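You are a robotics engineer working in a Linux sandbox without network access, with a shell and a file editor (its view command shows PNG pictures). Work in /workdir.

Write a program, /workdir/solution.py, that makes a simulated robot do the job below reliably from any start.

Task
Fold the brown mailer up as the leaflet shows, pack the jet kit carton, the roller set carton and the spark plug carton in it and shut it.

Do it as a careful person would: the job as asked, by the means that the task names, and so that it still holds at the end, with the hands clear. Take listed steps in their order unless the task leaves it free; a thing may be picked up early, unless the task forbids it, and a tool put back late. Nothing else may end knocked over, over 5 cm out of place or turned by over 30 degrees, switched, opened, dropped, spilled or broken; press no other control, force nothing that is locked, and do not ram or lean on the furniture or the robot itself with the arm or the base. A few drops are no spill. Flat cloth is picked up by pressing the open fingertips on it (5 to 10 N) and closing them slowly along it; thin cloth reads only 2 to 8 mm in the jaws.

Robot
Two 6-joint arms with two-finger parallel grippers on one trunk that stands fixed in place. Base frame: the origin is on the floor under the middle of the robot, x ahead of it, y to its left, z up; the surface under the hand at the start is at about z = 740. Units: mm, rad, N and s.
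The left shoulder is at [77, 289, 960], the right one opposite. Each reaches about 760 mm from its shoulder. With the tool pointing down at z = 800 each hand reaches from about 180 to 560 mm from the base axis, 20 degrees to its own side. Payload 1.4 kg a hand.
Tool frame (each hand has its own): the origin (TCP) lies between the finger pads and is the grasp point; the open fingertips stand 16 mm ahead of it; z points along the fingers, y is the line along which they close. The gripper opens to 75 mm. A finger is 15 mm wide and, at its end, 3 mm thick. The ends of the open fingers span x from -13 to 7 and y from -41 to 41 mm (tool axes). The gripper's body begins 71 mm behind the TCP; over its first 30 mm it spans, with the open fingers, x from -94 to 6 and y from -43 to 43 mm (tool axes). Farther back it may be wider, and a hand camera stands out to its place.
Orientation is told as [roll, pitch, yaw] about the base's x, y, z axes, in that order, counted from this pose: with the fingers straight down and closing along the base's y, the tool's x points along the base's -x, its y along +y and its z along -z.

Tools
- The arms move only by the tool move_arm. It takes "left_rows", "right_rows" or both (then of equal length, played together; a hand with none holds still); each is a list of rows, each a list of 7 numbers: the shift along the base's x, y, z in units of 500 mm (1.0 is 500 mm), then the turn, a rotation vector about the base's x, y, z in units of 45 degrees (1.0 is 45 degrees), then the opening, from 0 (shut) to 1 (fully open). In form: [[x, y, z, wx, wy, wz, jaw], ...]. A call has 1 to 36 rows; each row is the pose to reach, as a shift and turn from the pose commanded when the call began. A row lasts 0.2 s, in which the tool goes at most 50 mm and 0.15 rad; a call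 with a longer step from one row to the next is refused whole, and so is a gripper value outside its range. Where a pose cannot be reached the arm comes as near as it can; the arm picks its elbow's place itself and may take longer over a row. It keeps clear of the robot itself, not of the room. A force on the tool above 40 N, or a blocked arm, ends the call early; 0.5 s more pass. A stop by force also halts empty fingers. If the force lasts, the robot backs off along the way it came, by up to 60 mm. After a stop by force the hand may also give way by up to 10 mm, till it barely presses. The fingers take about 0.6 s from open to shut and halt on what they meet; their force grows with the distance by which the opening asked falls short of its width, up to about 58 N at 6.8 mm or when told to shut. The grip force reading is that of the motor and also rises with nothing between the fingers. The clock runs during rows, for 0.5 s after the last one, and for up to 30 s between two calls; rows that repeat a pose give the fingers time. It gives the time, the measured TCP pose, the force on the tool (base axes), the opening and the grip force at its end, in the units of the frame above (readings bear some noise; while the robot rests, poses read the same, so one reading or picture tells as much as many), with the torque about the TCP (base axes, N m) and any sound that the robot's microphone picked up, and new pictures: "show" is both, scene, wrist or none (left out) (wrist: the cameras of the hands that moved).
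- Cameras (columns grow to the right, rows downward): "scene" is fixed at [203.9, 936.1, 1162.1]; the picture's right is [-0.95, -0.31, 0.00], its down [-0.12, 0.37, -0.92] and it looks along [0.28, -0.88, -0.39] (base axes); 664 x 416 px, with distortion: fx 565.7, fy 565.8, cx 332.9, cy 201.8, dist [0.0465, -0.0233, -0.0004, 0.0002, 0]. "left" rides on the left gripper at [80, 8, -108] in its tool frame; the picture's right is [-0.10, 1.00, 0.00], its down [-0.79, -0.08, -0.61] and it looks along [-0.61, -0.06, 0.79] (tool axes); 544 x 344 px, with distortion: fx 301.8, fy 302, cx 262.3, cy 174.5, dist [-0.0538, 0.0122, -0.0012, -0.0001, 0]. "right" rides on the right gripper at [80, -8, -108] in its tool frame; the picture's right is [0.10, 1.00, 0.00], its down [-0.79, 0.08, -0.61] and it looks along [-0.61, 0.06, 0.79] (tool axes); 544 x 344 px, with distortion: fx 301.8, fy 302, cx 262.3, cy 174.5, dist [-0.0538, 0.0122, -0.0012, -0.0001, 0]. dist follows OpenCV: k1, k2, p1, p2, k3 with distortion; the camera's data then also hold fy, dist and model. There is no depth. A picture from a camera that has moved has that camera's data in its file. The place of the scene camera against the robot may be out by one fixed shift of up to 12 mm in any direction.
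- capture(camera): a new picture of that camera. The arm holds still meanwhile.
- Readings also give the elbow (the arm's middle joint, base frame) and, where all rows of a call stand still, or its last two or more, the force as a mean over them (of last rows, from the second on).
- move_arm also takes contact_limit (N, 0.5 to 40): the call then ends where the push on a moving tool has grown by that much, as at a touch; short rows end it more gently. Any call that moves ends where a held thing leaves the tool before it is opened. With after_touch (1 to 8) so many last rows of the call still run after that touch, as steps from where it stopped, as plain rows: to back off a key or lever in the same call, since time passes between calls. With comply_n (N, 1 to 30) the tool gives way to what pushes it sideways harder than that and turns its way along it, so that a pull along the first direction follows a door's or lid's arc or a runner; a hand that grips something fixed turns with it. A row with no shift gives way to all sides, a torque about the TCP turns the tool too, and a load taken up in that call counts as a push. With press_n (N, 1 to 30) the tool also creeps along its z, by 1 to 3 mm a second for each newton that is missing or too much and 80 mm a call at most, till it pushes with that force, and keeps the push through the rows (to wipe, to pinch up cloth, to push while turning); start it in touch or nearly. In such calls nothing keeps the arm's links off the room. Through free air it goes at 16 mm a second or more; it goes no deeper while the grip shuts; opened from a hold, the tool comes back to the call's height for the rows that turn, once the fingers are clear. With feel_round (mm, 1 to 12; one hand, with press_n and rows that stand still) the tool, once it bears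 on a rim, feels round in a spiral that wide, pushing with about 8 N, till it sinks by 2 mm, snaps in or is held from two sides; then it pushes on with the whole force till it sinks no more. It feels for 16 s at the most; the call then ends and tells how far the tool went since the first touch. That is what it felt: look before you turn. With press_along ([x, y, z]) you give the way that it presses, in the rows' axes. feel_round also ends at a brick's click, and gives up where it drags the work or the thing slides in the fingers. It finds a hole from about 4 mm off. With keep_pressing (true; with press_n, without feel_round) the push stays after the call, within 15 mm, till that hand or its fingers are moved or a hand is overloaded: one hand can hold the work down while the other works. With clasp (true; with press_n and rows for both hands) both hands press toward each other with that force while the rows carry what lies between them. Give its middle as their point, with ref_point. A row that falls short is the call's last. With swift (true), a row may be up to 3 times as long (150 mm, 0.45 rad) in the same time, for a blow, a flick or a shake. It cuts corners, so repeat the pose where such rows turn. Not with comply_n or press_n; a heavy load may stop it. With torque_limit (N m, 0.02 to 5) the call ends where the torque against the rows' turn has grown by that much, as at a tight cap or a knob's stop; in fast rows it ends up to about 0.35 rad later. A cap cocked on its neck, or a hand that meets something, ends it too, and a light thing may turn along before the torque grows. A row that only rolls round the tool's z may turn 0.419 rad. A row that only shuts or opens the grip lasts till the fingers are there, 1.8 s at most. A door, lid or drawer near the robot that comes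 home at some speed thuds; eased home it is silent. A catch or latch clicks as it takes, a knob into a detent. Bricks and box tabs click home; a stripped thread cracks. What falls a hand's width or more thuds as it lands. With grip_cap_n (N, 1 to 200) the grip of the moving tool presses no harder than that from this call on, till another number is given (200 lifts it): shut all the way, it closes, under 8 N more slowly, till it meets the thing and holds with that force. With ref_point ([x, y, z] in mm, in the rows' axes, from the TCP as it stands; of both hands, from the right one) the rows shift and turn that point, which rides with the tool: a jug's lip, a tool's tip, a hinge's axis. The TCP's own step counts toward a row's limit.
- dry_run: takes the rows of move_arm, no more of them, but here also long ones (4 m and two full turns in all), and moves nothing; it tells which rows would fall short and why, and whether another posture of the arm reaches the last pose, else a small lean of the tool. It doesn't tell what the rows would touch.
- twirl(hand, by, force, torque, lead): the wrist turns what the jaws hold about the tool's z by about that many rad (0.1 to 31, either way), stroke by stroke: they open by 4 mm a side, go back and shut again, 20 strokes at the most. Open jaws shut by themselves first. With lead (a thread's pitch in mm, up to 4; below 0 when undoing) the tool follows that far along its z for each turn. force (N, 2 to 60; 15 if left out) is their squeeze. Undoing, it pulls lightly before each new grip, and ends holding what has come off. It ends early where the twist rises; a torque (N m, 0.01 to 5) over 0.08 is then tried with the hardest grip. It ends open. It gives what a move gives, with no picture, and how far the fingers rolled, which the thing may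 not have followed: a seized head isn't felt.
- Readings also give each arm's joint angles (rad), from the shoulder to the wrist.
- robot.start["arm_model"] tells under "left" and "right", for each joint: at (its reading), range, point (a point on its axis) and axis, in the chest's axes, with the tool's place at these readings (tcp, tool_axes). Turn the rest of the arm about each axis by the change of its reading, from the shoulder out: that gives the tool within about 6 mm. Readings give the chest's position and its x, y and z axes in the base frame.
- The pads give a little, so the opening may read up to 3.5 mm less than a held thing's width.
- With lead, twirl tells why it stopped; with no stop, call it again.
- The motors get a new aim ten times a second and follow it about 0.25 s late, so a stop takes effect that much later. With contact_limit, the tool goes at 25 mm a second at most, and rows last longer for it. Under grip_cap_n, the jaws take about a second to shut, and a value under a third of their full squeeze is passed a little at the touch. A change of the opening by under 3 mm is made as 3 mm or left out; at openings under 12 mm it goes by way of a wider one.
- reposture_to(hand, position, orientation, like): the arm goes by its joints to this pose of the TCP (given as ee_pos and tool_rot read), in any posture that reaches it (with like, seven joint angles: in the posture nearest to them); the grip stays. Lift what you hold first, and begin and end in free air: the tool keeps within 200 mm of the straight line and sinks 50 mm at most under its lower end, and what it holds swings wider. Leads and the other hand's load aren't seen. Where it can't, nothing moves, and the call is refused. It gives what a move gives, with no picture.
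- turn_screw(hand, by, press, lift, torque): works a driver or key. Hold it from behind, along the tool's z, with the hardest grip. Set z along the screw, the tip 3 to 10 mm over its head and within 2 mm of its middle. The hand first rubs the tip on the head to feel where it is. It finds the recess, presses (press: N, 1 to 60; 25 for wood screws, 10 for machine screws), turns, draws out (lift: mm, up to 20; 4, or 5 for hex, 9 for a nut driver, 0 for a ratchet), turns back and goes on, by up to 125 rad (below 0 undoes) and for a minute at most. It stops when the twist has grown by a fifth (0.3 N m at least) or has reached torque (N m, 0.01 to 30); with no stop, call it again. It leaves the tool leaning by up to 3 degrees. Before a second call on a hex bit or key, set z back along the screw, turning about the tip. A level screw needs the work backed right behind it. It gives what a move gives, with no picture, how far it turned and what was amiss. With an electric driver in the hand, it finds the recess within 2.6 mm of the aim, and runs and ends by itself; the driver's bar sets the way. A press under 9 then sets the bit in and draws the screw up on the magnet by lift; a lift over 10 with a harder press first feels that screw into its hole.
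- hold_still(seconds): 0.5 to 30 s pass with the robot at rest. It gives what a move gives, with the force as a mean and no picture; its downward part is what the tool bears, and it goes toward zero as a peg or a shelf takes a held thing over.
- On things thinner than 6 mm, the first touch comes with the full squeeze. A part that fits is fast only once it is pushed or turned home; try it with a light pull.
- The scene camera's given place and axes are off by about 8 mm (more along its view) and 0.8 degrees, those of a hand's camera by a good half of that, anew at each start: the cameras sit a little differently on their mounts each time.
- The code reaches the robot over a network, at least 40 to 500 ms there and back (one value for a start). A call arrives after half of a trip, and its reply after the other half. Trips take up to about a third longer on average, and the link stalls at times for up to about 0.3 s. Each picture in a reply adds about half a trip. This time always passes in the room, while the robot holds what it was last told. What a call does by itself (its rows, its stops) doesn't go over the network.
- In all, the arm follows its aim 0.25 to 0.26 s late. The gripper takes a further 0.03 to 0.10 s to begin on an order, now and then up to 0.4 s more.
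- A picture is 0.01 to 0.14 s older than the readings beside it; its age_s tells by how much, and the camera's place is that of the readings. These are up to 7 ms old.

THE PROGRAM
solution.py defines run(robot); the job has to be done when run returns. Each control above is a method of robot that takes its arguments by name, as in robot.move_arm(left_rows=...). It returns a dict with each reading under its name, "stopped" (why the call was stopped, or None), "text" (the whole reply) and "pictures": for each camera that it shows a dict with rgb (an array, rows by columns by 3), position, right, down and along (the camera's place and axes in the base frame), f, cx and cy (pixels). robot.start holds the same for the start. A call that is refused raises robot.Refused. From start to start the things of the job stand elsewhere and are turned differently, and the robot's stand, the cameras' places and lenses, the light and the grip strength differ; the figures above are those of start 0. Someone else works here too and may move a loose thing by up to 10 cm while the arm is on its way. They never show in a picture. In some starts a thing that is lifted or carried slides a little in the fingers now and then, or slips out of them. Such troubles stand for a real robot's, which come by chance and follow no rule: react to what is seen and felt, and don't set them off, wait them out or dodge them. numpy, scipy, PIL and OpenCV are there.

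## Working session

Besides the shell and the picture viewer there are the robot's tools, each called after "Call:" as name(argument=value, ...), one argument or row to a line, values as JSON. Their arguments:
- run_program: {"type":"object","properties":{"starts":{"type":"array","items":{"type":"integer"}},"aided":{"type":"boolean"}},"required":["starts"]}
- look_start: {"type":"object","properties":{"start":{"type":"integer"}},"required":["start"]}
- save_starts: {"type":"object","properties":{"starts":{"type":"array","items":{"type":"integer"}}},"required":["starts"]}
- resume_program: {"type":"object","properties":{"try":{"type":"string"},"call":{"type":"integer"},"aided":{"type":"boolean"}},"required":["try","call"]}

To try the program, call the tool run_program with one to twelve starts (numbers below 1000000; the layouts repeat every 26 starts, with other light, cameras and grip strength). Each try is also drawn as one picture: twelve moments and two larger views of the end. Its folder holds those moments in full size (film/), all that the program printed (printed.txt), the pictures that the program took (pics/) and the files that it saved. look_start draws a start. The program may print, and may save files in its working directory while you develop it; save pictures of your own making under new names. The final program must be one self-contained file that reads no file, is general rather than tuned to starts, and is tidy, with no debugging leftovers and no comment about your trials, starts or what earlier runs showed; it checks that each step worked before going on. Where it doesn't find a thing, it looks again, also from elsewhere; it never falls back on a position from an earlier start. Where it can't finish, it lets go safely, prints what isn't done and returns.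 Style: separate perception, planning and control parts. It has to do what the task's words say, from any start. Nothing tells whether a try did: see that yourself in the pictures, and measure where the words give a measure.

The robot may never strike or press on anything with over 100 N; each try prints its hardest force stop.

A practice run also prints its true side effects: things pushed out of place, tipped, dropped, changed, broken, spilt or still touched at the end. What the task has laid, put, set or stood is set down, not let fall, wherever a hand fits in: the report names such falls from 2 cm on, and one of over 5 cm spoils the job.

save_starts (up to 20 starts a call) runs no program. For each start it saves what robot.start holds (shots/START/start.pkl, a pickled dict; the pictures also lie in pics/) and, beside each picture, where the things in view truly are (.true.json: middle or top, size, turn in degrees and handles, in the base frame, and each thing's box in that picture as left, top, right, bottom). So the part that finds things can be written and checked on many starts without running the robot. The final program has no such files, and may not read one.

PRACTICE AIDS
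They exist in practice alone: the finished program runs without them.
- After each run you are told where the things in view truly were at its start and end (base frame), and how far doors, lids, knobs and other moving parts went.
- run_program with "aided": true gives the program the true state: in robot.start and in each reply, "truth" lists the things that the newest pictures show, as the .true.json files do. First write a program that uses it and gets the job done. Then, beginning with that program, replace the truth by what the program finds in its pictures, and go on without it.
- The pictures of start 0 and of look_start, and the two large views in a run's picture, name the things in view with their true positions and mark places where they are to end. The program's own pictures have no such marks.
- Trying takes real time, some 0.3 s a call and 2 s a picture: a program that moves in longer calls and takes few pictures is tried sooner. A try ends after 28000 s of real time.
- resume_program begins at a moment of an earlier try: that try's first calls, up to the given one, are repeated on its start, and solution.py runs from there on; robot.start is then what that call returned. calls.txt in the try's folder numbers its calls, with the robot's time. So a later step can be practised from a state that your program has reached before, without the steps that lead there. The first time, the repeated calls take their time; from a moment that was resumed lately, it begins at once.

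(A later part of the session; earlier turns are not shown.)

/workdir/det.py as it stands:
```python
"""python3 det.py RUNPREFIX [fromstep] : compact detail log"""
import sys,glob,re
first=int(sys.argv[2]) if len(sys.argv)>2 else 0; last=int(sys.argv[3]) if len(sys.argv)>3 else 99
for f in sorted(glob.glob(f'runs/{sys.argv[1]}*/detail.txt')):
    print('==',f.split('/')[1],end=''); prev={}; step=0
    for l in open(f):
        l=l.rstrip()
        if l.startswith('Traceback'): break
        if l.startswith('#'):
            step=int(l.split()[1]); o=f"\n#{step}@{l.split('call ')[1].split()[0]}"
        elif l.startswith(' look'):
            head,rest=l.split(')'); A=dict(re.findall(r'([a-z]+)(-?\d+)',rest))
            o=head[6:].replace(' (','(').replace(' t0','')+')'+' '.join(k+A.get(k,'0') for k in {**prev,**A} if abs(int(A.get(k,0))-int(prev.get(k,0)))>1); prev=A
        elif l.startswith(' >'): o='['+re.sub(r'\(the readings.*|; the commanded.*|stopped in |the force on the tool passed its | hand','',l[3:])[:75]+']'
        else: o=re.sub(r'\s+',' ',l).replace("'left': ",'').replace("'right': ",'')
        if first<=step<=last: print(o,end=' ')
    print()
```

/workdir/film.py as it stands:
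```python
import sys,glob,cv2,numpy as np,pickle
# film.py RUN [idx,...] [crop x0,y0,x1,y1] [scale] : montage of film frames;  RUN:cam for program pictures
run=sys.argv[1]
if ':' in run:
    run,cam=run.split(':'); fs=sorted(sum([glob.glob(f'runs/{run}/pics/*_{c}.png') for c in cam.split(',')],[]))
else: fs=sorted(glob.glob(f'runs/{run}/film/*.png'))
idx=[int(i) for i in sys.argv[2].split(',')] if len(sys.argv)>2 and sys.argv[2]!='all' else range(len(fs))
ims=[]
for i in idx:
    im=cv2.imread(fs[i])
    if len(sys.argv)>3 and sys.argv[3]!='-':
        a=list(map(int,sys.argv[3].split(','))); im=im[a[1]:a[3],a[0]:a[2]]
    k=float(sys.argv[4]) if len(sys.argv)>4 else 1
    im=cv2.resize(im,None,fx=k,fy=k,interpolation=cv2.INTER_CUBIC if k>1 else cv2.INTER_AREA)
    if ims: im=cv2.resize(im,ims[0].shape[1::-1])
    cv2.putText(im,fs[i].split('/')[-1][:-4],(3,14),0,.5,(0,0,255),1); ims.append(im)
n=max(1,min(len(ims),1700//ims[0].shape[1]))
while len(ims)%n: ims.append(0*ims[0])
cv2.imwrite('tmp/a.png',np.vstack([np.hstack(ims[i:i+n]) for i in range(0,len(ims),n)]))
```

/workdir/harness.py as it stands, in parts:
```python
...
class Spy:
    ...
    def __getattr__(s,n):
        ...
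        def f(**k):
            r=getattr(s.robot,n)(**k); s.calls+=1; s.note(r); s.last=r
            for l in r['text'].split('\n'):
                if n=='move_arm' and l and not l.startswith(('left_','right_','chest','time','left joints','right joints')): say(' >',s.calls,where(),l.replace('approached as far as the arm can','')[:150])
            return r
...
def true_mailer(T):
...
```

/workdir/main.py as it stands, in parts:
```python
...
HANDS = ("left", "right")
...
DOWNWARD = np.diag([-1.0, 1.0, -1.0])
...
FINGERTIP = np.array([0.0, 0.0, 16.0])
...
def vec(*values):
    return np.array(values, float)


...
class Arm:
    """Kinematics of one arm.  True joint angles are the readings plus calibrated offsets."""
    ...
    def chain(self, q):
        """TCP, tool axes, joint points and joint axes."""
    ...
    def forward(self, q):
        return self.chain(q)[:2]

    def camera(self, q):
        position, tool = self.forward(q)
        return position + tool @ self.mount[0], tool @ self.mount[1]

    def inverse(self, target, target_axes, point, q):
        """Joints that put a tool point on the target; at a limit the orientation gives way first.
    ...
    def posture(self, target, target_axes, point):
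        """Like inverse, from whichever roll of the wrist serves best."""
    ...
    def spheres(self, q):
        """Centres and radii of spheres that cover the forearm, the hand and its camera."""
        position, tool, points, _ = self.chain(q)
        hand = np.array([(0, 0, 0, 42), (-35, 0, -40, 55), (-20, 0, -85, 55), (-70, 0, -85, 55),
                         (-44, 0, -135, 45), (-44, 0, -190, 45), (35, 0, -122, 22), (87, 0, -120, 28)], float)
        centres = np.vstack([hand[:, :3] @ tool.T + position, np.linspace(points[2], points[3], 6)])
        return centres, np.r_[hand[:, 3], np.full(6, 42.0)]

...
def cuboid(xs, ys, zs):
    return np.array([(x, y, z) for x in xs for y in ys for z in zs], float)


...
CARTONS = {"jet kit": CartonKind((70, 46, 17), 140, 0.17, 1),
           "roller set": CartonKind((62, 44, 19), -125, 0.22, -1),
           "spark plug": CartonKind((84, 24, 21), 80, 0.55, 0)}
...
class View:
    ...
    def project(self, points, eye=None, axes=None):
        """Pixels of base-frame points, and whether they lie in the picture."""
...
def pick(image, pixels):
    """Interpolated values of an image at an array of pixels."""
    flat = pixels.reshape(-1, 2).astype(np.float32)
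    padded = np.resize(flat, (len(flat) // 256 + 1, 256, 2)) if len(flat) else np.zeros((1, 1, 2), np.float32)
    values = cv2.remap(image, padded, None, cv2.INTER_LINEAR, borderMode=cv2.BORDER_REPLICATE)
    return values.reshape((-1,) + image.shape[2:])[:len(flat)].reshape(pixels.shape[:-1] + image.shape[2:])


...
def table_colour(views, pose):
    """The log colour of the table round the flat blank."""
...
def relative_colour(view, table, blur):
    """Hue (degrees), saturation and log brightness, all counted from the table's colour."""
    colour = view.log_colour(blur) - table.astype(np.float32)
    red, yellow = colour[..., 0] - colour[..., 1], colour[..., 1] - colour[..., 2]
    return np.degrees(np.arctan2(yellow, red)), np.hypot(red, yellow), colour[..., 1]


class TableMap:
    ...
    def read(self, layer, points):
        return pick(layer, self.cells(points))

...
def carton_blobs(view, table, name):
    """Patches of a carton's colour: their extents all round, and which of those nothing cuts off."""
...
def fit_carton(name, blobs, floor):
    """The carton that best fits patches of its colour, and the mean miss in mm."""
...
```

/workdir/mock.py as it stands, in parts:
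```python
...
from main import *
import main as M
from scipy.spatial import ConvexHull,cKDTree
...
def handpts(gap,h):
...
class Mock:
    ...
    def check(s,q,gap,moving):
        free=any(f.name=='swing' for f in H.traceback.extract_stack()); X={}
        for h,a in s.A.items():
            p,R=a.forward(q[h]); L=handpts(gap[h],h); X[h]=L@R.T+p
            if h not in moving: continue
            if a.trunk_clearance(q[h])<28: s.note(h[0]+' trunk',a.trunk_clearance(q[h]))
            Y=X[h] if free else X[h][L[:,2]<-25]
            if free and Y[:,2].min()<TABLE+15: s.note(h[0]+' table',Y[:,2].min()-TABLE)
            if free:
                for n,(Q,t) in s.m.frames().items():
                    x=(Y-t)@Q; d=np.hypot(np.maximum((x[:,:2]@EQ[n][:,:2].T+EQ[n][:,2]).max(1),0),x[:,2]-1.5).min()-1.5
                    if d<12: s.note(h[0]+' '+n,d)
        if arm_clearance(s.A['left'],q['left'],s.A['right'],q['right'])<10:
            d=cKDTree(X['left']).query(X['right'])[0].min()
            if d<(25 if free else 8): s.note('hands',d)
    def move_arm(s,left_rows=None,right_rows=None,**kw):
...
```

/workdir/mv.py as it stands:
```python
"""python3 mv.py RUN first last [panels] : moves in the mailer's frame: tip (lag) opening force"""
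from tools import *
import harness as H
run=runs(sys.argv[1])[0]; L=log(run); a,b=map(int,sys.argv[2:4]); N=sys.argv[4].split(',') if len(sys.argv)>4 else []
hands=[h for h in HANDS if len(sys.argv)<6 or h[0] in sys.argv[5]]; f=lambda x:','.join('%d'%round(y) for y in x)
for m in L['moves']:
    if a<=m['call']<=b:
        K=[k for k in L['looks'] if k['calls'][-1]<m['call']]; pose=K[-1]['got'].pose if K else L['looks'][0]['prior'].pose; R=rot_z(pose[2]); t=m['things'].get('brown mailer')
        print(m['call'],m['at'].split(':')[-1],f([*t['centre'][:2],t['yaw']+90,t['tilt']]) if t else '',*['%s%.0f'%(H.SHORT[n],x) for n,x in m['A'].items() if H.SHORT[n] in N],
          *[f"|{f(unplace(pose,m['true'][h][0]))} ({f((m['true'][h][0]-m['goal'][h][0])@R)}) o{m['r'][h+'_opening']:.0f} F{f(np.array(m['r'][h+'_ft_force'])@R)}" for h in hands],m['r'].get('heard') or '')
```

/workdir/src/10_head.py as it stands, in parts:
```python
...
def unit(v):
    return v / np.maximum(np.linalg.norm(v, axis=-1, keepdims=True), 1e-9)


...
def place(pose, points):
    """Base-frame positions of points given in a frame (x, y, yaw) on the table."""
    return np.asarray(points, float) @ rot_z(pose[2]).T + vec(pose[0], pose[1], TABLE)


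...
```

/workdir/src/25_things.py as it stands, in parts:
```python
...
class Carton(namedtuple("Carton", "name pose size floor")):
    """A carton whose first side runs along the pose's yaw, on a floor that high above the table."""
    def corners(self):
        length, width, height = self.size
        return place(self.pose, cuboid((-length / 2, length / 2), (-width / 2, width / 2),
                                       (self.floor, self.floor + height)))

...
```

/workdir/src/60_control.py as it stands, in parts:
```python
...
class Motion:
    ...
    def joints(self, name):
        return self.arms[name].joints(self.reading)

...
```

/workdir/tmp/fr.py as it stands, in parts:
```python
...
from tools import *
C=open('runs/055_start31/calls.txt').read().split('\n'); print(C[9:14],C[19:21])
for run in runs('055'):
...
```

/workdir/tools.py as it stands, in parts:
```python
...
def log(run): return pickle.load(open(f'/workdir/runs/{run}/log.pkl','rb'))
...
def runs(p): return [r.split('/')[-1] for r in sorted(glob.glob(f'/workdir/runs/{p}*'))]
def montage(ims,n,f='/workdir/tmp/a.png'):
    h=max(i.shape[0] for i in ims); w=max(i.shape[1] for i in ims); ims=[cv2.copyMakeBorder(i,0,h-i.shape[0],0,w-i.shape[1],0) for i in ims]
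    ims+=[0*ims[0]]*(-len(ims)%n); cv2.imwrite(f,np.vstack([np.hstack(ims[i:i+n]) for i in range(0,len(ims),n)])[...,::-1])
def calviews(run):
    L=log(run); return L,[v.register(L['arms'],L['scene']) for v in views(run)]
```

```bash
cd /workdir && cat > tmp/d1.py <<'EOF'
import sys; sys.path.insert(0,'/workdir')
from tools import *
L,V=calviews('056_start64')
print([(v.d['call'],v.camera[0]) for v in V][-16:])
for v in V:
    for n in CARTONS:
        for b in carton_blobs(v,L['colours'][v.camera],n): print(v.d['call'],v.camera[0],n[:4],b.centre.round(),round(b.vividness,2),b.whole.sum(),'%.1f'%fit_carton(n,[b],0)[1],end='; ')
m=L['moves'][-1]; print(m['r']['right_elbow'],m['r']['right_ee_pos'],m['r']['right_joint angles'])
montage([v.rgb for v in V if v.camera=='right'][-6:],3)
EOF
python3 tmp/d1.py
```

```text
[(36, 'r'), (38, 'r'), (40, 'r'), (42, 'r'), (44, 'l'), (45, 'r'), (47, 'l'), (48, 'r'), (50, 'l'), (51, 'r'), (53, 'l'), (55, 'l'), (57, 'l'), (59, 'l'), (61, 'r'), (63, 'r')]
2 l jet  [386. 357.] 0.54 36 1.6; 3 r roll [ 488. -376.] 0.64 28 1.4; 4 s jet  [388. 359.] 0.56 36 2.1; 4 s roll [ 489. -354.] 0.52 36 3.6; 4 s spar [ 319. -327.] 0.9 36 3.1; 6 s jet  [388. 359.] 0.56 36 1.9; 6 s roll [ 489. -354.] 0.52 36 3.6; 6 s spar [ 319. -327.] 0.88 36 3.1; 10 l roll [ 505. -357.] 0.55 18 3.4; 14 l jet  [387. 359.] 0.54 36 1.5; 18 l jet  [387. 359.] 0.55 36 1.7; 24 l roll [ 491. -365.] 0.56 23 3.3; 26 l jet  [387. 359.] 0.54 36 1.6; 28 r jet  [359. 352.] 0.48 18 3.1; 40 r roll [ 468. -364.] 0.53 21 3.2; 42 r roll [ 489. -376.] 0.64 35 1.8; 45 r roll [ 493. -373.] 0.41 36 1.5; 48 r roll [ 490. -366.] 0.58 20 0.7; 48 r spar [ 318. -337.] 1.12 36 5.4; 50 l jet  [390. 360.] 0.38 17 0.5; 51 r roll [ 484. -369.] 0.57 36 2.3; 51 r spar [ 321. -320.] 1.06 19 5.1; 53 l jet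  [388. 358.] 0.45 36 1.0; 55 l jet  [387. 360.] 0.54 36 1.7; 57 l roll [125. 923.] 0.5 36 14.2; 59 l jet  [405. 356.] 0.39 19 5.5; 61 r roll [ 488. -376.] 0.62 31 1.4; 63 r roll [ 482. -365.] 0.64 11 0.6; [67.9, -308.0, 1224.0] [206.1, -438.6, 964.8] [-0.791, -0.031, 0.0, 1.932, 1.314, 1.55, 0.07]
```

View /workdir/tmp/a.png

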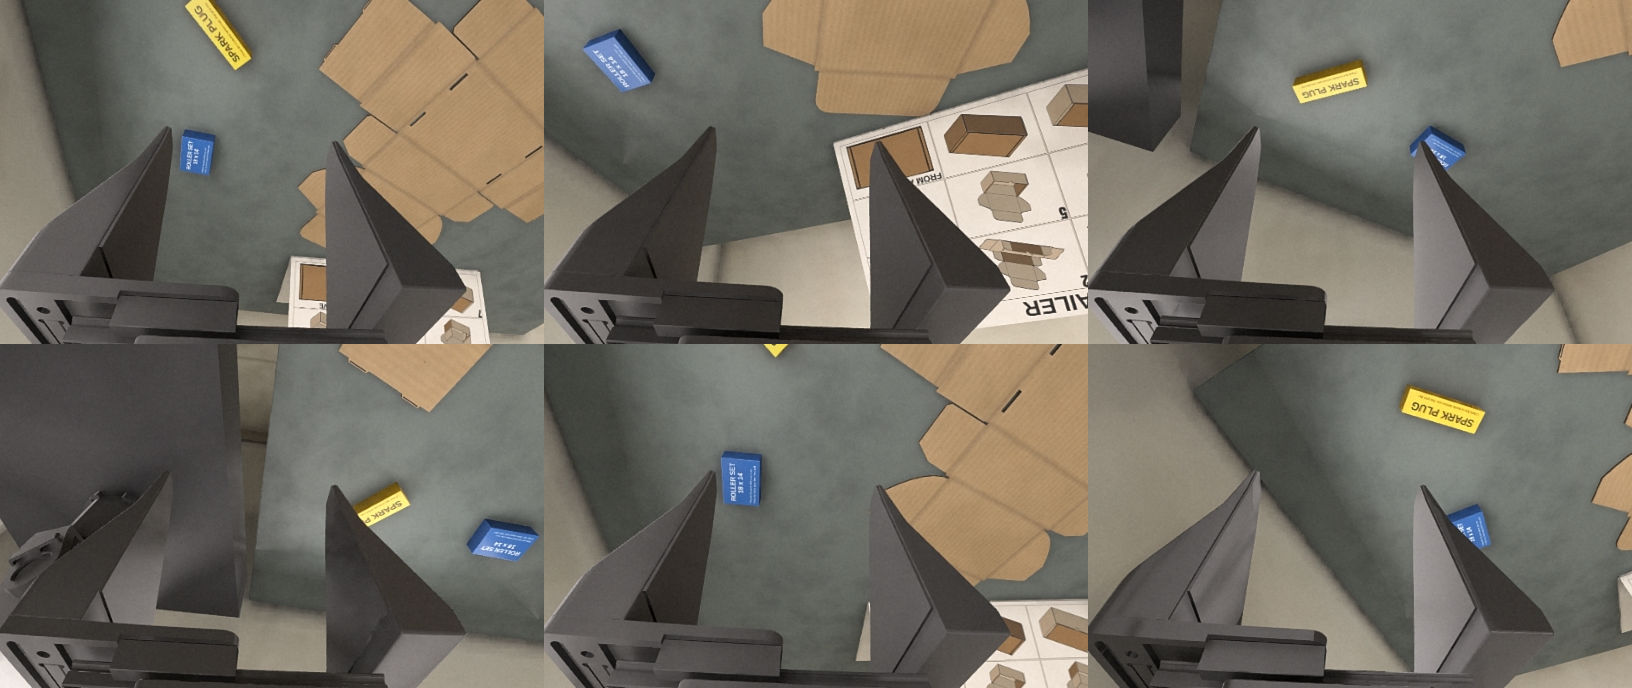

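```bash
cd /workdir && cat > tmp/d2.py <<'EOF'
import sys; sys.path.insert(0,'/workdir')
from tools import *
import harness as H
def truecarton(T,n):
    t=T[n+' carton']; return Carton(n,vec(*t['centre'][:2],t['yaw']),CARTONS[n].size,0.)
if __name__=='__main__':
  for run in runs('055')+runs('056'):
    try: L,V=calviews(run)
    except Exception as e: continue
    V=[v for v in V if v.d['call']<52]; T=V[-1].d['truth']; pose=H.true_mailer(T).pose
    own=[v for v in V if v.camera=='right']; col=table_colour(own,pose); S=[]; B=[]
    c=truecarton(T,'spark plug')
    for v in own:
        h,s,b=relative_colour(v,col,1.0); px,seen=v.project(c.corners())
        if seen.all():
            m=cv2.fillConvexPoly(np.zeros(h.shape,'u1'),cv2.convexHull(px.astype('i4')),1)*(v.hidden==0)*(s>.45)>0; S.append(np.c_[h[m],s[m],v.rgb[m]])
        px,seen=v.project(place(pose,cuboid(range(-100,250,20),range(-80,81,20),[3]))); seen&=pick(v.hidden,px)==0; B.append(np.c_[pick(h,px),pick(s,px)][seen])
    S=np.vstack(S) if S else np.zeros((1,5)); B=np.vstack(B)
    print(run[4:],np.exp(col).round()-10,'hue',np.percentile(S[:,0],[3,20,50,80,97]).round(),'sat',(100*np.percentile(S[:,1],[20,50,80])).round(),'| card',np.percentile(B[:,0],[50,97]).round(),(100*np.percentile(B[:,1],[50,97])).round())
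EOF
python3 tmp/d2.py
```

```text
start26 [111. 116. 111.] hue [71. 75. 77. 78. 79.] sat [ 79. 109. 119.] | card [45. 47.] [29. 30.]
start28 [ 95. 102.  98.] hue [73. 75. 77. 78. 79.] sat [74. 91. 99.] | card [46. 48.] [30. 32.]
start35 [ 95. 106. 109.] hue [0. 0. 0. 0. 0.] sat [0. 0. 0.] | card [46. 48.] [31. 33.]
start36 [135. 138. 128.] hue [0. 0. 0. 0. 0.] sat [0. 0. 0.] | card [45. 47.] [29. 31.]
start40 [101. 106.  98.] hue [70. 73. 75. 76. 77.] sat [51. 59. 89.] | card [47. 50.] [31. 33.]
start49 [68. 73. 69.] hue [70. 73. 76. 79. 81.] sat [ 66.  90. 119.] | card [46. 48.] [32. 34.]
start52 [105. 114. 104.] hue [68. 71. 74. 76. 77.] sat [ 68.  90. 105.] | card [44. 47.] [30. 31.]
start53 [88. 97. 96.] hue [70. 73. 75. 76. 78.] sat [72. 86. 99.] | card [46. 48.] [32. 33.]
start59 [92. 94. 88.] hue [72. 77. 78. 79. 79.] sat [ 93. 110. 119.] | card [47. 49.] [32. 33.]
start64 [109. 112. 105.] hue [71. 76. 78. 79. 82.] sat [ 49.  55. 105.] | card [47. 49.] [31. 33.]
start67 [129. 135. 127.] hue [75. 78. 83. 86. 87.] sat [65. 76. 94.] | card [47. 49.] [31. 32.]
start73 [104. 116. 118.] hue [67. 70. 76. 78. 79.] sat [ 56.  92. 107.] | card [47. 48.] [32. 33.]
```

```bash
cd /workdir
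cat > tmp/d3.py <<'EOF'
import sys; sys.path.insert(0,'/workdir')
from tools import *
for run in runs('055')+runs('056'):
    try: L=log(run); A=L['arms']
    except Exception as e: continue
    o=[]
    for h,a in A.items():
        q=a.posture(vec(380,0,745),DOWNWARD,FINGERTIP)[0]; f=lambda q:a.forward(q)[0]
        o+=[np.degrees(a.offset),(f(q-a.offset)-f(q)).round()]
    print(run[9:],*o)
EOF
python3 tmp/d3.py; sed -i 's/if arm_clearance(s.A\[.left.\],q\[.left.\],s.A\[.right.\],q\[.right.\])<10:/if arm_clearance(s.A["left"],q["left"],s.A["right"],q["right"])<40:/; s/if d<(25 if free else 8)/if d<40/; s/if a.trunk_clearance(q\[h\])<28/if a.trunk_clearance(q[h])<40/' mock.py; python3 mock.py 0
```

```text
26 [-0.3  0.3 -0.6 -2.6  2.1 -1.1] [-16.   1.   3.] [ 1.4  0.1  0.7 -7.2  0.9 -1.8] [-15. -20.   9.]
28 [ 1.  -0.4  0.1 -3.4 -0.  -2.8] [-6. 13. -0.] [-0.2  0.4 -0.4  0.4  3.5  0.1] [-7.  9.  3.]
35 [ 1.4 -0.6  0.8 -0.5  1.7 -1.7] [ 4.  2. -1.] [-0.7  0.3  0.1  1.1 -0.5 -2.8] [2. 9. 2.]
36 [-0.8  0.8 -0.7  3.   1.5 -2. ] [  2. -16.   3.] [ 1.1 -0.4  0.6 -2.  -0.4 -0.3] [  2. -11.  -0.]
40 [ 0.7 -0.2  0.3 -0.7  0.3 -0.6] [2. 4. 0.] [-1.   0.4  0.1  1.2 -0.5 -1.2] [ 1. 10.  2.]
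49 [ 2.1 -0.6  0.7 -1.   3.2  0.1] [3. 6. 0.] [ 0.5  0.3  0.2  1.1  2.7 -0.1] [2. 8. 3.]
52 [-0.7 -0.  -0.1 -2.7  2.  -1.1] [-17.  -2.   2.] [ 1.9 -0.  -0.1 -6.6  0.9 -1.3] [-14. -25.   5.]
53 [ 0.7 -0.   0.2 -0.3  1.1  3.4] [2. 4. 1.] [-0.6 -0.2  0.8  0.4 -0.4 -4. ] [2. 9. 1.]
59 [-1.4 -0.1  0.7  0.  -1.   1.5] [-2. -7.  1.] [ 1.1 -0.2  0.4 -2.   1.7  3.4] [-2. -9.  2.]
64 [ 0.2  0.2  0.1 -0.3  2.4  2.2] [-3. -3.  3.] [ 0.9  0.2 -0.1 -1.3  1.1  0.6] [-1. -6.  3.]
67 [-1.8  0.1  0.3  1.4 -1.3 -1.9] [ -1. -14.   0.] [ 2.1 -0.4  0.5 -2.3  1.8 -4.5] [ 2. -9.  2.]
73 [ 0.2 -0.3  0.5 -1.5  1.1 -0.2] [-4.  1.  1.] [-0.3  0.   0.2 -1.  -0.4  1.4] [-3. -2.  1.]
ALL DONE
t 865.4000000000007 calls 442 cpu 13 MB 194
```

```bash
cd /workdir && sed -i 's/^import main as M$/import main as M; del print/' mock.py; grep '^  ' tmp/m0/detail.txt | cut -c1-150; for n in 1 2 3 4 7 8 12 13 14 15 16 17 18 19 20 21 22 25; do grep '^  ' tmp/m$n/detail.txt | sed "s/^/$n/" ; done | grep -v 'crease_front_wall\|views_from:.... hands 2' | cut -c1-150
```

```text
  views_from:1111 hands 10
  start_front_wall:1287 r trunk 35
  crease_front_wall:1312 r trunk 28
  crease_front_wall:1313 r trunk 39
  crease_front_ear:1369 hands 36
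  turn_back_wall:1392 l trunk 37
  start_side_wall:1463 l trunk 37
1  crease_wing:1667 r ik -3
1  crease_wing:1670 r ik -3
2  slide_blank:1246 l trunk -4
2  slide_blank:1247 l trunk -27
2  slide_blank:1252 l trunk -22
3  pick_up:1534 r trunk 20
3  pick_up:1546 r trunk 26
4  pick_up:1534 r trunk 20
4  crease_wing:1667 r ik -3
4  crease_wing:1670 r ik -3
8  pick_up:1534 r trunk 10
8  pick_up:1546 r trunk 23
13  pick_up:1534 l trunk 28
14  slide_blank:1246 r trunk -5
14  slide_blank:1247 r trunk -28
14  slide_blank:1252 r trunk -28
15  pick_up:1534 r trunk 18
15  crease_tuck:1635 r ik -2
15  crease_tuck:1637 r ik -2
16  slide_blank:1246 l trunk 5
16  slide_blank:1247 l trunk -14
16  slide_blank:1252 l trunk -10
17  pick_up:1534 r trunk 16
18  slide_blank:1246 l trunk 23
18  slide_blank:1247 l trunk 9
18  slide_blank:1252 l trunk 13
20  slide_blank:1247 l trunk 19
20  slide_blank:1252 l trunk 25
22  slide_blank:1246 l trunk 20
22  slide_blank:1247 l trunk 6
22  slide_blank:1252 l trunk 13
25  slide_blank:1247 l trunk 22
25  slide_blank:1252 l trunk 26
```

```bash
cd /workdir && cat > tmp/d4.py <<'EOF'
import sys; sys.path.insert(0,'/workdir')
from tools import *
import mock as K
del M.print
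def cmd(a,m,h):
    q=a.joints(m['r']); p,R=a.forward(q); pt=R.T@(m['true'][h][0]-p); at,axes,gap,push=m['goal'][h]
    q,_=a.inverse(at,axes,pt,q); _,_,P,X=a.chain(q); return q-a.offset+np.cross(X,at-P)@push/Arm.STIFFNESS
for run in runs('056'):
    L=log(run); A=L['arms']; best={}
    for m in L['moves']:
        if m['call']<120: continue
        q={h:cmd(A[h],m,h) for h in HANDS}; (a,ra),(b,rb)=[A[h].spheres(q[h]) for h in HANDS]; D=cdist(a,b)-ra[:,None]-rb; i=np.unravel_index(D.argmin(),D.shape)
        if D.min()<15:
            X={h:K.handpts(m['goal'][h][2],h) for h in HANDS}; W={h:X[h]@A[h].forward(q[h])[1].T+A[h].forward(q[h])[0] for h in HANDS}; d,j=K.cKDTree(W['left']).query(W['right']); k=d.argmin()
            key=m['at'].split(':')[0]; best[key]=min(best.get(key,(99,)),(round(D.min()),m['call'],str(tuple(map(int,i))),round(d[k]),str(X['left'][j[k]].round()),str(X['right'][k].round())))
    for k,v in best.items(): print(run[9:],k,*v)
EOF
python3 tmp/d4.py; python3 film.py 056_start59 all - 0.6 >/dev/null; ls runs/056_start59/film | tail -4
```

```text
52 crease_front_ear -22 362 (3, 3) 17 [-94.   2. -65.] [-94.  43. -64.]
53 crease_front_ear -9 251 (3, 3) 4 [-74. -43. -77.] [-94. -43. -64.]
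67 crease_front_ear -16 238 (3, 3) 1 [-83. -43. -78.] [-89. -39. -64.]
73 crease_front_ear -12 319 (3, 3) 3 [-91.  38. -64.] [-92.  43. -75.]
73 views_from 13 285 (3, 3) 21 [-73. -64. -62.] [-94.  43. -64.]
08_156s.png
09_183s.png
10_221s.png
11_256s.png
```

```bash
cd /workdir && sed -i 's/if D.min()<15:/if D.min()<60 and m["at"].split(":")[0] in("start_front_wall","lever"):/' tmp/d4.py && python3 tmp/d4.py; python3 - <<'EOF'
import pickle
s=pickle.load(open('/workdir/shots/7/start.pkl','rb')); import numpy as np
from main import *
for n in (6,7,0,1,15,21):
    s=pickle.load(open(f'/workdir/shots/{n}/start.pkl','rb')); print(n,[Arm(s,h).mount[0].round() for h in HANDS])
EOF
python3 film.py 056_start59 11 - 1.3
```

```text
52 lever 52 140 (11, 3) 78 [ -10.  -34. -170.] [-94. -64. -64.]
52 start_front_wall 41 153 (0, 3) 59 [  6. -10. -12.] [-94. -64. -64.]
53 lever 53 153 (12, 3) 70 [ -10.  -34. -185.] [-94. -64. -64.]
53 start_front_wall 45 166 (0, 1) 70 [  6. -43. -64.] [-94. -64. -64.]
67 lever 36 140 (12, 3) 66 [ -11.  -34. -194.] [-94. -64. -64.]
67 start_front_wall 39 153 (0, 1) 60 [  6. -20. -38.] [-94. -64. -64.]
73 lever 52 128 (12, 3) 69 [ -10.  -34. -185.] [-94. -64. -64.]
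73 start_front_wall 44 141 (0, 1) 72 [  6. -16. -30.] [-76. -64. -50.]
6 [array([  80.,    8., -108.]), array([  78.,   -7., -108.])]
7 [array([  80.,    8., -108.]), array([  78.,   -7., -108.])]
0 [array([  81.,    8., -108.]), array([  78.,   -8., -108.])]
1 [array([  80.,    8., -107.]), array([  78.,   -7., -108.])]
15 [array([  80.,    8., -108.]), array([  78.,   -8., -108.])]
21 [array([  81.,    8., -108.]), array([  78.,   -7., -108.])]
```

View /workdir/tmp/a.png

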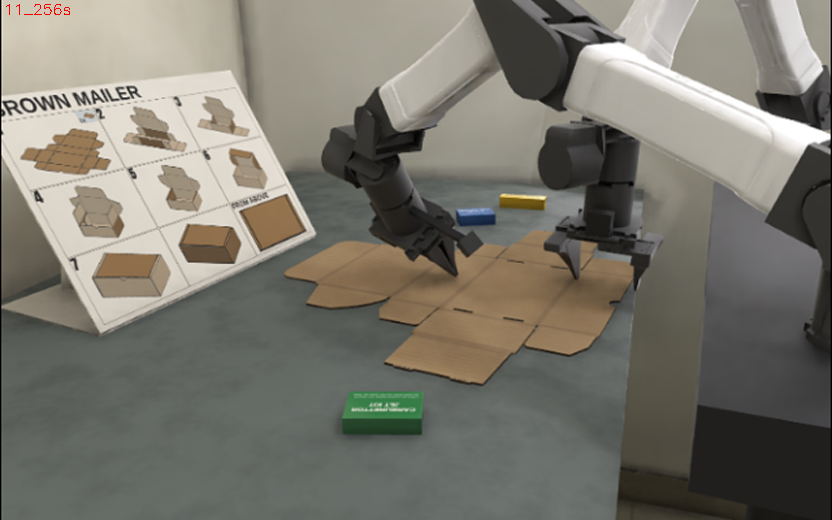

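```bash
cd /workdir && cat > tmp/d5.py <<'EOF'
exec(open('/workdir/tmp/d4.py').read().split('for run')[0])
np.set_printoptions(precision=2)
for run,cs in(('056_start59',(135,136,138,139)),('056_start67',(136,139)),('056_start52',(136,139))):
    L=log(run); A=L['arms']
    for m in L['moves']:
        if m['call'] in cs: print(m['call'],*[x for h in HANDS for x in(np.array(m['r'][h+'_joint angles'])[Arm.JOINTS],cmd(A[h],m,h))],m['r']['left_elbow'],m['r']['right_elbow'])
print(A['left'].range.T)
EOF
python3 tmp/d5.py
```

```text
135 [ 0.45  1.12  1.    0.73  0.97 -0.01] [ 0.45  1.12  1.01  0.73  0.98 -0.01] [ 0.93  0.46  1.78  0.89  1.6  -0.62] [ 0.93  0.46  1.79  0.88  1.6  -0.62] [293.1, 188.9, 1074.0] [140.9, -189.9, 1196.8]
136 [ 0.45  1.17  1.02  0.68  0.98 -0.01] [ 0.45  1.29  1.08  0.7   1.18 -0.06] [ 0.93  0.46  1.78  0.89  1.6  -0.62] [ 0.93  0.46  1.79  0.88  1.6  -0.62] [297.0, 186.1, 1062.9] [140.9, -189.9, 1196.8]
138 [ 0.45  1.17  1.02  0.68  0.98 -0.01] [ 0.45  1.29  1.08  0.7   1.18 -0.06] [ 0.92  0.66  1.89  0.59  1.59 -0.63] [ 0.91  0.69  1.89  0.56  1.59 -0.64] [297.0, 186.1, 1062.9] [171.1, -154.9, 1168.1]
139 [0.44 1.22 0.91 0.78 0.94 0.04] [0.44 1.22 0.91 0.78 0.94 0.04] [ 0.92  0.67  1.87  0.62  1.58 -0.64] [ 0.92  0.67  1.87  0.62  1.58 -0.64] [302.1, 185.9, 1051.0] [172.0, -154.2, 1167.1]
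136 [0.51 1.14 1.09 0.55 1.02 0.17] [0.5  1.27 1.15 0.61 1.21 0.13] [ 0.86  0.34  1.96  0.83  1.59 -0.59] [ 0.86  0.35  1.96  0.83  1.59 -0.6 ] [286.9, 173.8, 1070.0] [131.1, -216.9, 1209.0]
139 [0.51 1.15 1.07 0.56 1.02 0.18] [0.52 1.28 1.16 0.67 1.18 0.13] [ 0.84  0.59  2.03  0.52  1.58 -0.62] [ 0.81  0.58  2.    0.42  1.67 -0.66] [288.0, 172.9, 1069.1] [172.1, -176.1, 1179.9]
136 [ 0.39  1.09  1.19  0.67  0.93 -0.  ] [ 0.39  1.21  1.24  0.69  1.12 -0.05] [ 0.97  0.51  1.72  1.    1.61 -0.51] [ 0.97  0.52  1.71  1.    1.62 -0.5 ] [294.8, 204.2, 1082.2] [144.9, -177.1, 1190.1]
139 [0.39 1.09 1.19 0.68 0.93 0.  ] [ 0.4   1.22  1.25  0.76  1.1  -0.05] [ 0.94  0.73  1.77  0.73  1.6  -0.53] [ 0.91  0.72  1.76  0.64  1.7  -0.57] [295.0, 203.0, 1082.1] [174.9, -142.0, 1156.9]
[[-2.58 -1.54  0.03 -1.54  0.03 -2.06]
 [ 3.02  2.06  3.05  1.54  3.11  2.06]]
```

```bash
cd /workdir && grep -h 'out of reach' runs/056_start67/detail.txt | cut -c28-170 | head -4; grep -ho '[a-z]* hand out of reach.*' runs/0*/printed.txt | sed 's/approached as far as the arm can//' | cut -c1-170 | sort | uniq -c | sort -rn | head -30; python3 - <<'EOF'
import sys; sys.path.insert(0,'/workdir')
from tools import *
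L=log('055_start31')
for m in L['moves']:
    if 'reach' in m['text'] or 'short' in m['text']: print(m['call'],m['text'][-170:].replace('\n','|'))
EOF
```

```text
right hand out of reach, : row 4 (row 4: the arm would meet the robot's body; short by 21.0 mm and 0.0 rad)
right hand out of reach, : row 1 (row 1: the arm would meet the robot's body; short by 24.0 mm and 0.017 rad)
right hand out of reach, : row 1 (row 1: the arm would meet the robot's body; short by 24.0 mm and 0.017 rad)
right hand out of reach, : row 1 (row 1: the arm would meet the robot's body; short by 24.0 mm and 0.017 rad)
      6 right hand out of reach, : row 1 (row 1: the arm would meet the other arm; short by 25.0 mm and 0.087 rad)
      3 right hand out of reach, : row 1 (row 1: the arm would meet the other arm; short by 26.0 mm and 0.087 rad)
      3 right hand out of reach, : row 1 (row 1: the arm would meet the other arm; short by 24.0 mm and 0.087 rad)
      2 right hand out of reach, : row 2 (row 2: the arm would meet the robot's body; short by 6.0 mm and 0.0 rad)
      1 right hand out of reach, : row 6 (row 6: the arm would meet the robot's body; short by 12.0 mm and 0.0 rad)
      1 right hand out of reach, : row 3 (row 3: the arm would meet the other arm; short by 6.0 mm and 0.017 rad)
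      1 right hand out of reach, : row 10 (row 10: the arm would meet the robot's body; short by 7.0 mm and 0.052 rad)
      1 right hand out of reach, : row 1 (row 1: the arm would meet the robot's body; short by 4.0 mm and 0.0 rad)
      1 right hand out of reach, : row 1 (row 1: the arm would meet the other arm; short by 23.0 mm and 0.087 rad)
      1 right hand out of reach, : row 1 (row 1: the arm would meet the other arm; short by 22.0 mm and 0.087 rad)
      1 right hand out of reach, : row 1 (row 1: joint 6 at its end (1 is at the shoulder); short by 4.0 mm and 0.122 rad)
      1 left hand out of reach, : row 5 (row 5: the arm is stretched; short by 9.0 mm and 0.07 rad)
      1 left hand out of reach, : row 25 (row 25: the arm is stretched; short by 11.0 mm and 0.035 rad)
      1 left hand out of reach, : row 20 (row 20: joint 4 at its end (1 is at the shoulder); short by 7.0 mm and 0.105 rad)
      1 left hand out of reach, : row 11 (row 11: the arm would meet the other arm; short by 8.0 mm and 0.035 rad)
      1 left hand out of reach, : row 1 (row 1: the arm would meet the other arm; short by 11.0 mm and 0.052 rad)
```

```bash
cd /workdir && cat > tmp/d5.py <<'EOF'
exec(open('/workdir/tmp/d4.py').read().split('for run')[0])
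np.set_printoptions(precision=0)
for run,cs in(('056_start59',(136,138)),('056_start67',(136,139))):
    L=log(run); A=L['arms']
    for m in L['moves']:
        if m['call'] in cs:
            q={h:cmd(A[h],m,h) for h in HANDS}; (a,ra),(b,rb)=[A[h].spheres(q[h]) for h in HANDS]; D=cdist(a,b)-ra[:,None]-rb
            print(m['call'],round(D.min()),np.unravel_index(D.argmin(),D.shape))
            for h in HANDS: p,R,P,X=A[h].chain(q[h]); print('  ',*P[1:],p, (P[3:]-p)@R if h=='right' and m['call']==138 else '')
EOF
python3 tmp/d5.py;  python3 film.py 056_start59:left,right 11 - 1
```

```text
136 72 (np.int64(10), np.int64(3))
   [ 78. 291. 960.] [ 307.  182. 1033.] [499.  90. 898.] [539.  71. 826.] [500.  75. 791.] [446.  47. 667.] 
   [  72. -284.  960.] [ 142. -190. 1196.] [ 278.   -6. 1089.] [ 302.   26. 1015.] [279.  -6. 980.] [282. -52. 849.] 
138 80 (np.int64(7), np.int64(3))
   [ 78. 291. 960.] [ 307.  182. 1033.] [499.  90. 898.] [539.  71. 826.] [500.  75. 791.] [446.  47. 667.] 
   [  72. -284.  960.] [ 175. -151. 1163.] [285.  -7. 988.] [309.  24. 914.] [286.  -8. 879.] [287. -53. 748.] [[ -43.   -1. -240.]
 [ -76.  -24. -166.]
 [ -44.   -0. -131.]]
136 86 (np.int64(10), np.int64(3))
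   [ 78. 290. 960.] [ 298.  169. 1039.] [480.  68. 895.] [522.  45. 826.] [485.  52. 789.] [434.  21. 664.] 
   [  73. -285.  960.] [ 131. -217. 1208.] [ 276.  -48. 1089.] [ 302.  -18. 1015.] [277. -48. 979.] [275. -93. 849.] 
139 52 (np.int64(2), np.int64(1))
   [ 78. 290. 960.] [ 297.  165. 1037.] [475.  64. 890.] [512.  43. 817.] [472.  51. 783.] [411.  22. 663.] 
   [  74. -285.  960.] [ 175. -180. 1180.] [ 300.  -50. 1004.] [334. -15. 936.] [313. -42. 896.] [330. -81. 765.] 
```

```bash
cd /workdir && cat > tmp/d5.py <<'EOF'
exec(open('/workdir/tmp/d4.py').read().split('for run')[0])
def metric(A,q):
    P={h:A[h].chain(q[h])[2] for h in HANDS}
    return min(cdist(np.linspace(P[h][2],P[h][3],20),P[OTHER[h]][4:5]).min() for h in HANDS),np.linalg.norm(P['left'][4]-P['right'][4])
for run in runs('056'):
    L=log(run); A=L['arms']; best={}
    for m in L['moves']:
        k=m['at'].split(':')[0]; best[k]=np.minimum(best.get(k,999),metric(A,{h:cmd(A[h],m,h) for h in HANDS}))
    print(run,*[f'{k}{v.round()}' for k,v in best.items() if v.min()<190])
EOF
python3 tmp/d5.py
```

```text
056_start52 views_from[148. 126.] start_front_wall[145. 243.] lever[123. 228.] crease_front_wall[146. 196.] crease_front_ear[134. 135.]
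056_start53 views_from[184. 141.] start_front_wall[160. 246.] lever[131. 225.] crease_front_wall[154. 196.] crease_front_ear[142. 139.] roll_side_wall[215. 187.]
056_start59 views_from[180. 146.] start_front_wall[144. 268.] lever[148. 250.]
056_start64
056_start67 views_from[165. 145.] start_front_wall[151. 237.] lever[133. 221.] crease_front_wall[143. 187.] crease_front_ear[132. 125.]
056_start73 views_from[164. 126.] start_front_wall[155. 250.] lever[128. 230.] crease_front_wall[151. 199.] crease_front_ear[138. 126.]
```

```bash
cd /workdir && cat > tmp/d5.py <<'EOF'
exec(open('/workdir/tmp/d4.py').read().split('for run')[0])
R=[]
for run in runs('056'):
    L=log(run); A=L['arms']
    for m in L['moves']:
        P={h:A[h].chain(cmd(A[h],m,h))[2] for h in HANDS}
        for h in HANDS:
            a,b=P[h][2],P[h][3]; e=unit(b-a); n=unit(np.cross(UP,e))*-SIGN[h]; w=np.cross(e,n); w*=np.sign(w[2])
            R.append((np.linalg.norm(P[OTHER[h]][4]-a),run[9:],m['call'],m['at'],h[0],*[((P[OTHER[h]][k]-a)@np.c_[e,n,w]).round() for k in(3,4)]))
R.sort(key=lambda r:r[0])
for r in R[:10]: print(round(r[0]),*r[1:])
EOF
python3 tmp/d5.py
```

```text
156 52 148 lever:1274 l [ -7. 196.  74.] [ 42. 147.  26.]
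157 59 136 start_front_wall:1282 l [ 16. 182.  77.] [ 62. 143.  19.]
163 52 136 start_front_wall:1282 l [ 12. 182.  53.] [ 64. 150.  -5.]
167 52 295 crease_front_ear:1369 r [ 48. 172. -27.] [ 71. 121. -89.]
167 52 296 crease_front_ear:1369 r [ 48. 172. -29.] [ 71. 121. -91.]
169 52 297 crease_front_ear:1369 r [ 79. 141. -40.] [ 103.   88. -100.]
172 73 136 lever:1274 l [ -6. 225.  54.] [ 44. 165.  23.]
174 59 135 start_front_wall:1282 l [ 63. 182.  36.] [ 93. 143. -31.]
178 52 157 start_front_wall:1293 l [ 17. 202.  24.] [ 72. 161. -24.]
179 52 293 crease_front_ear:1369 r [ 19. 205. -13.] [ 44. 156. -76.]
```

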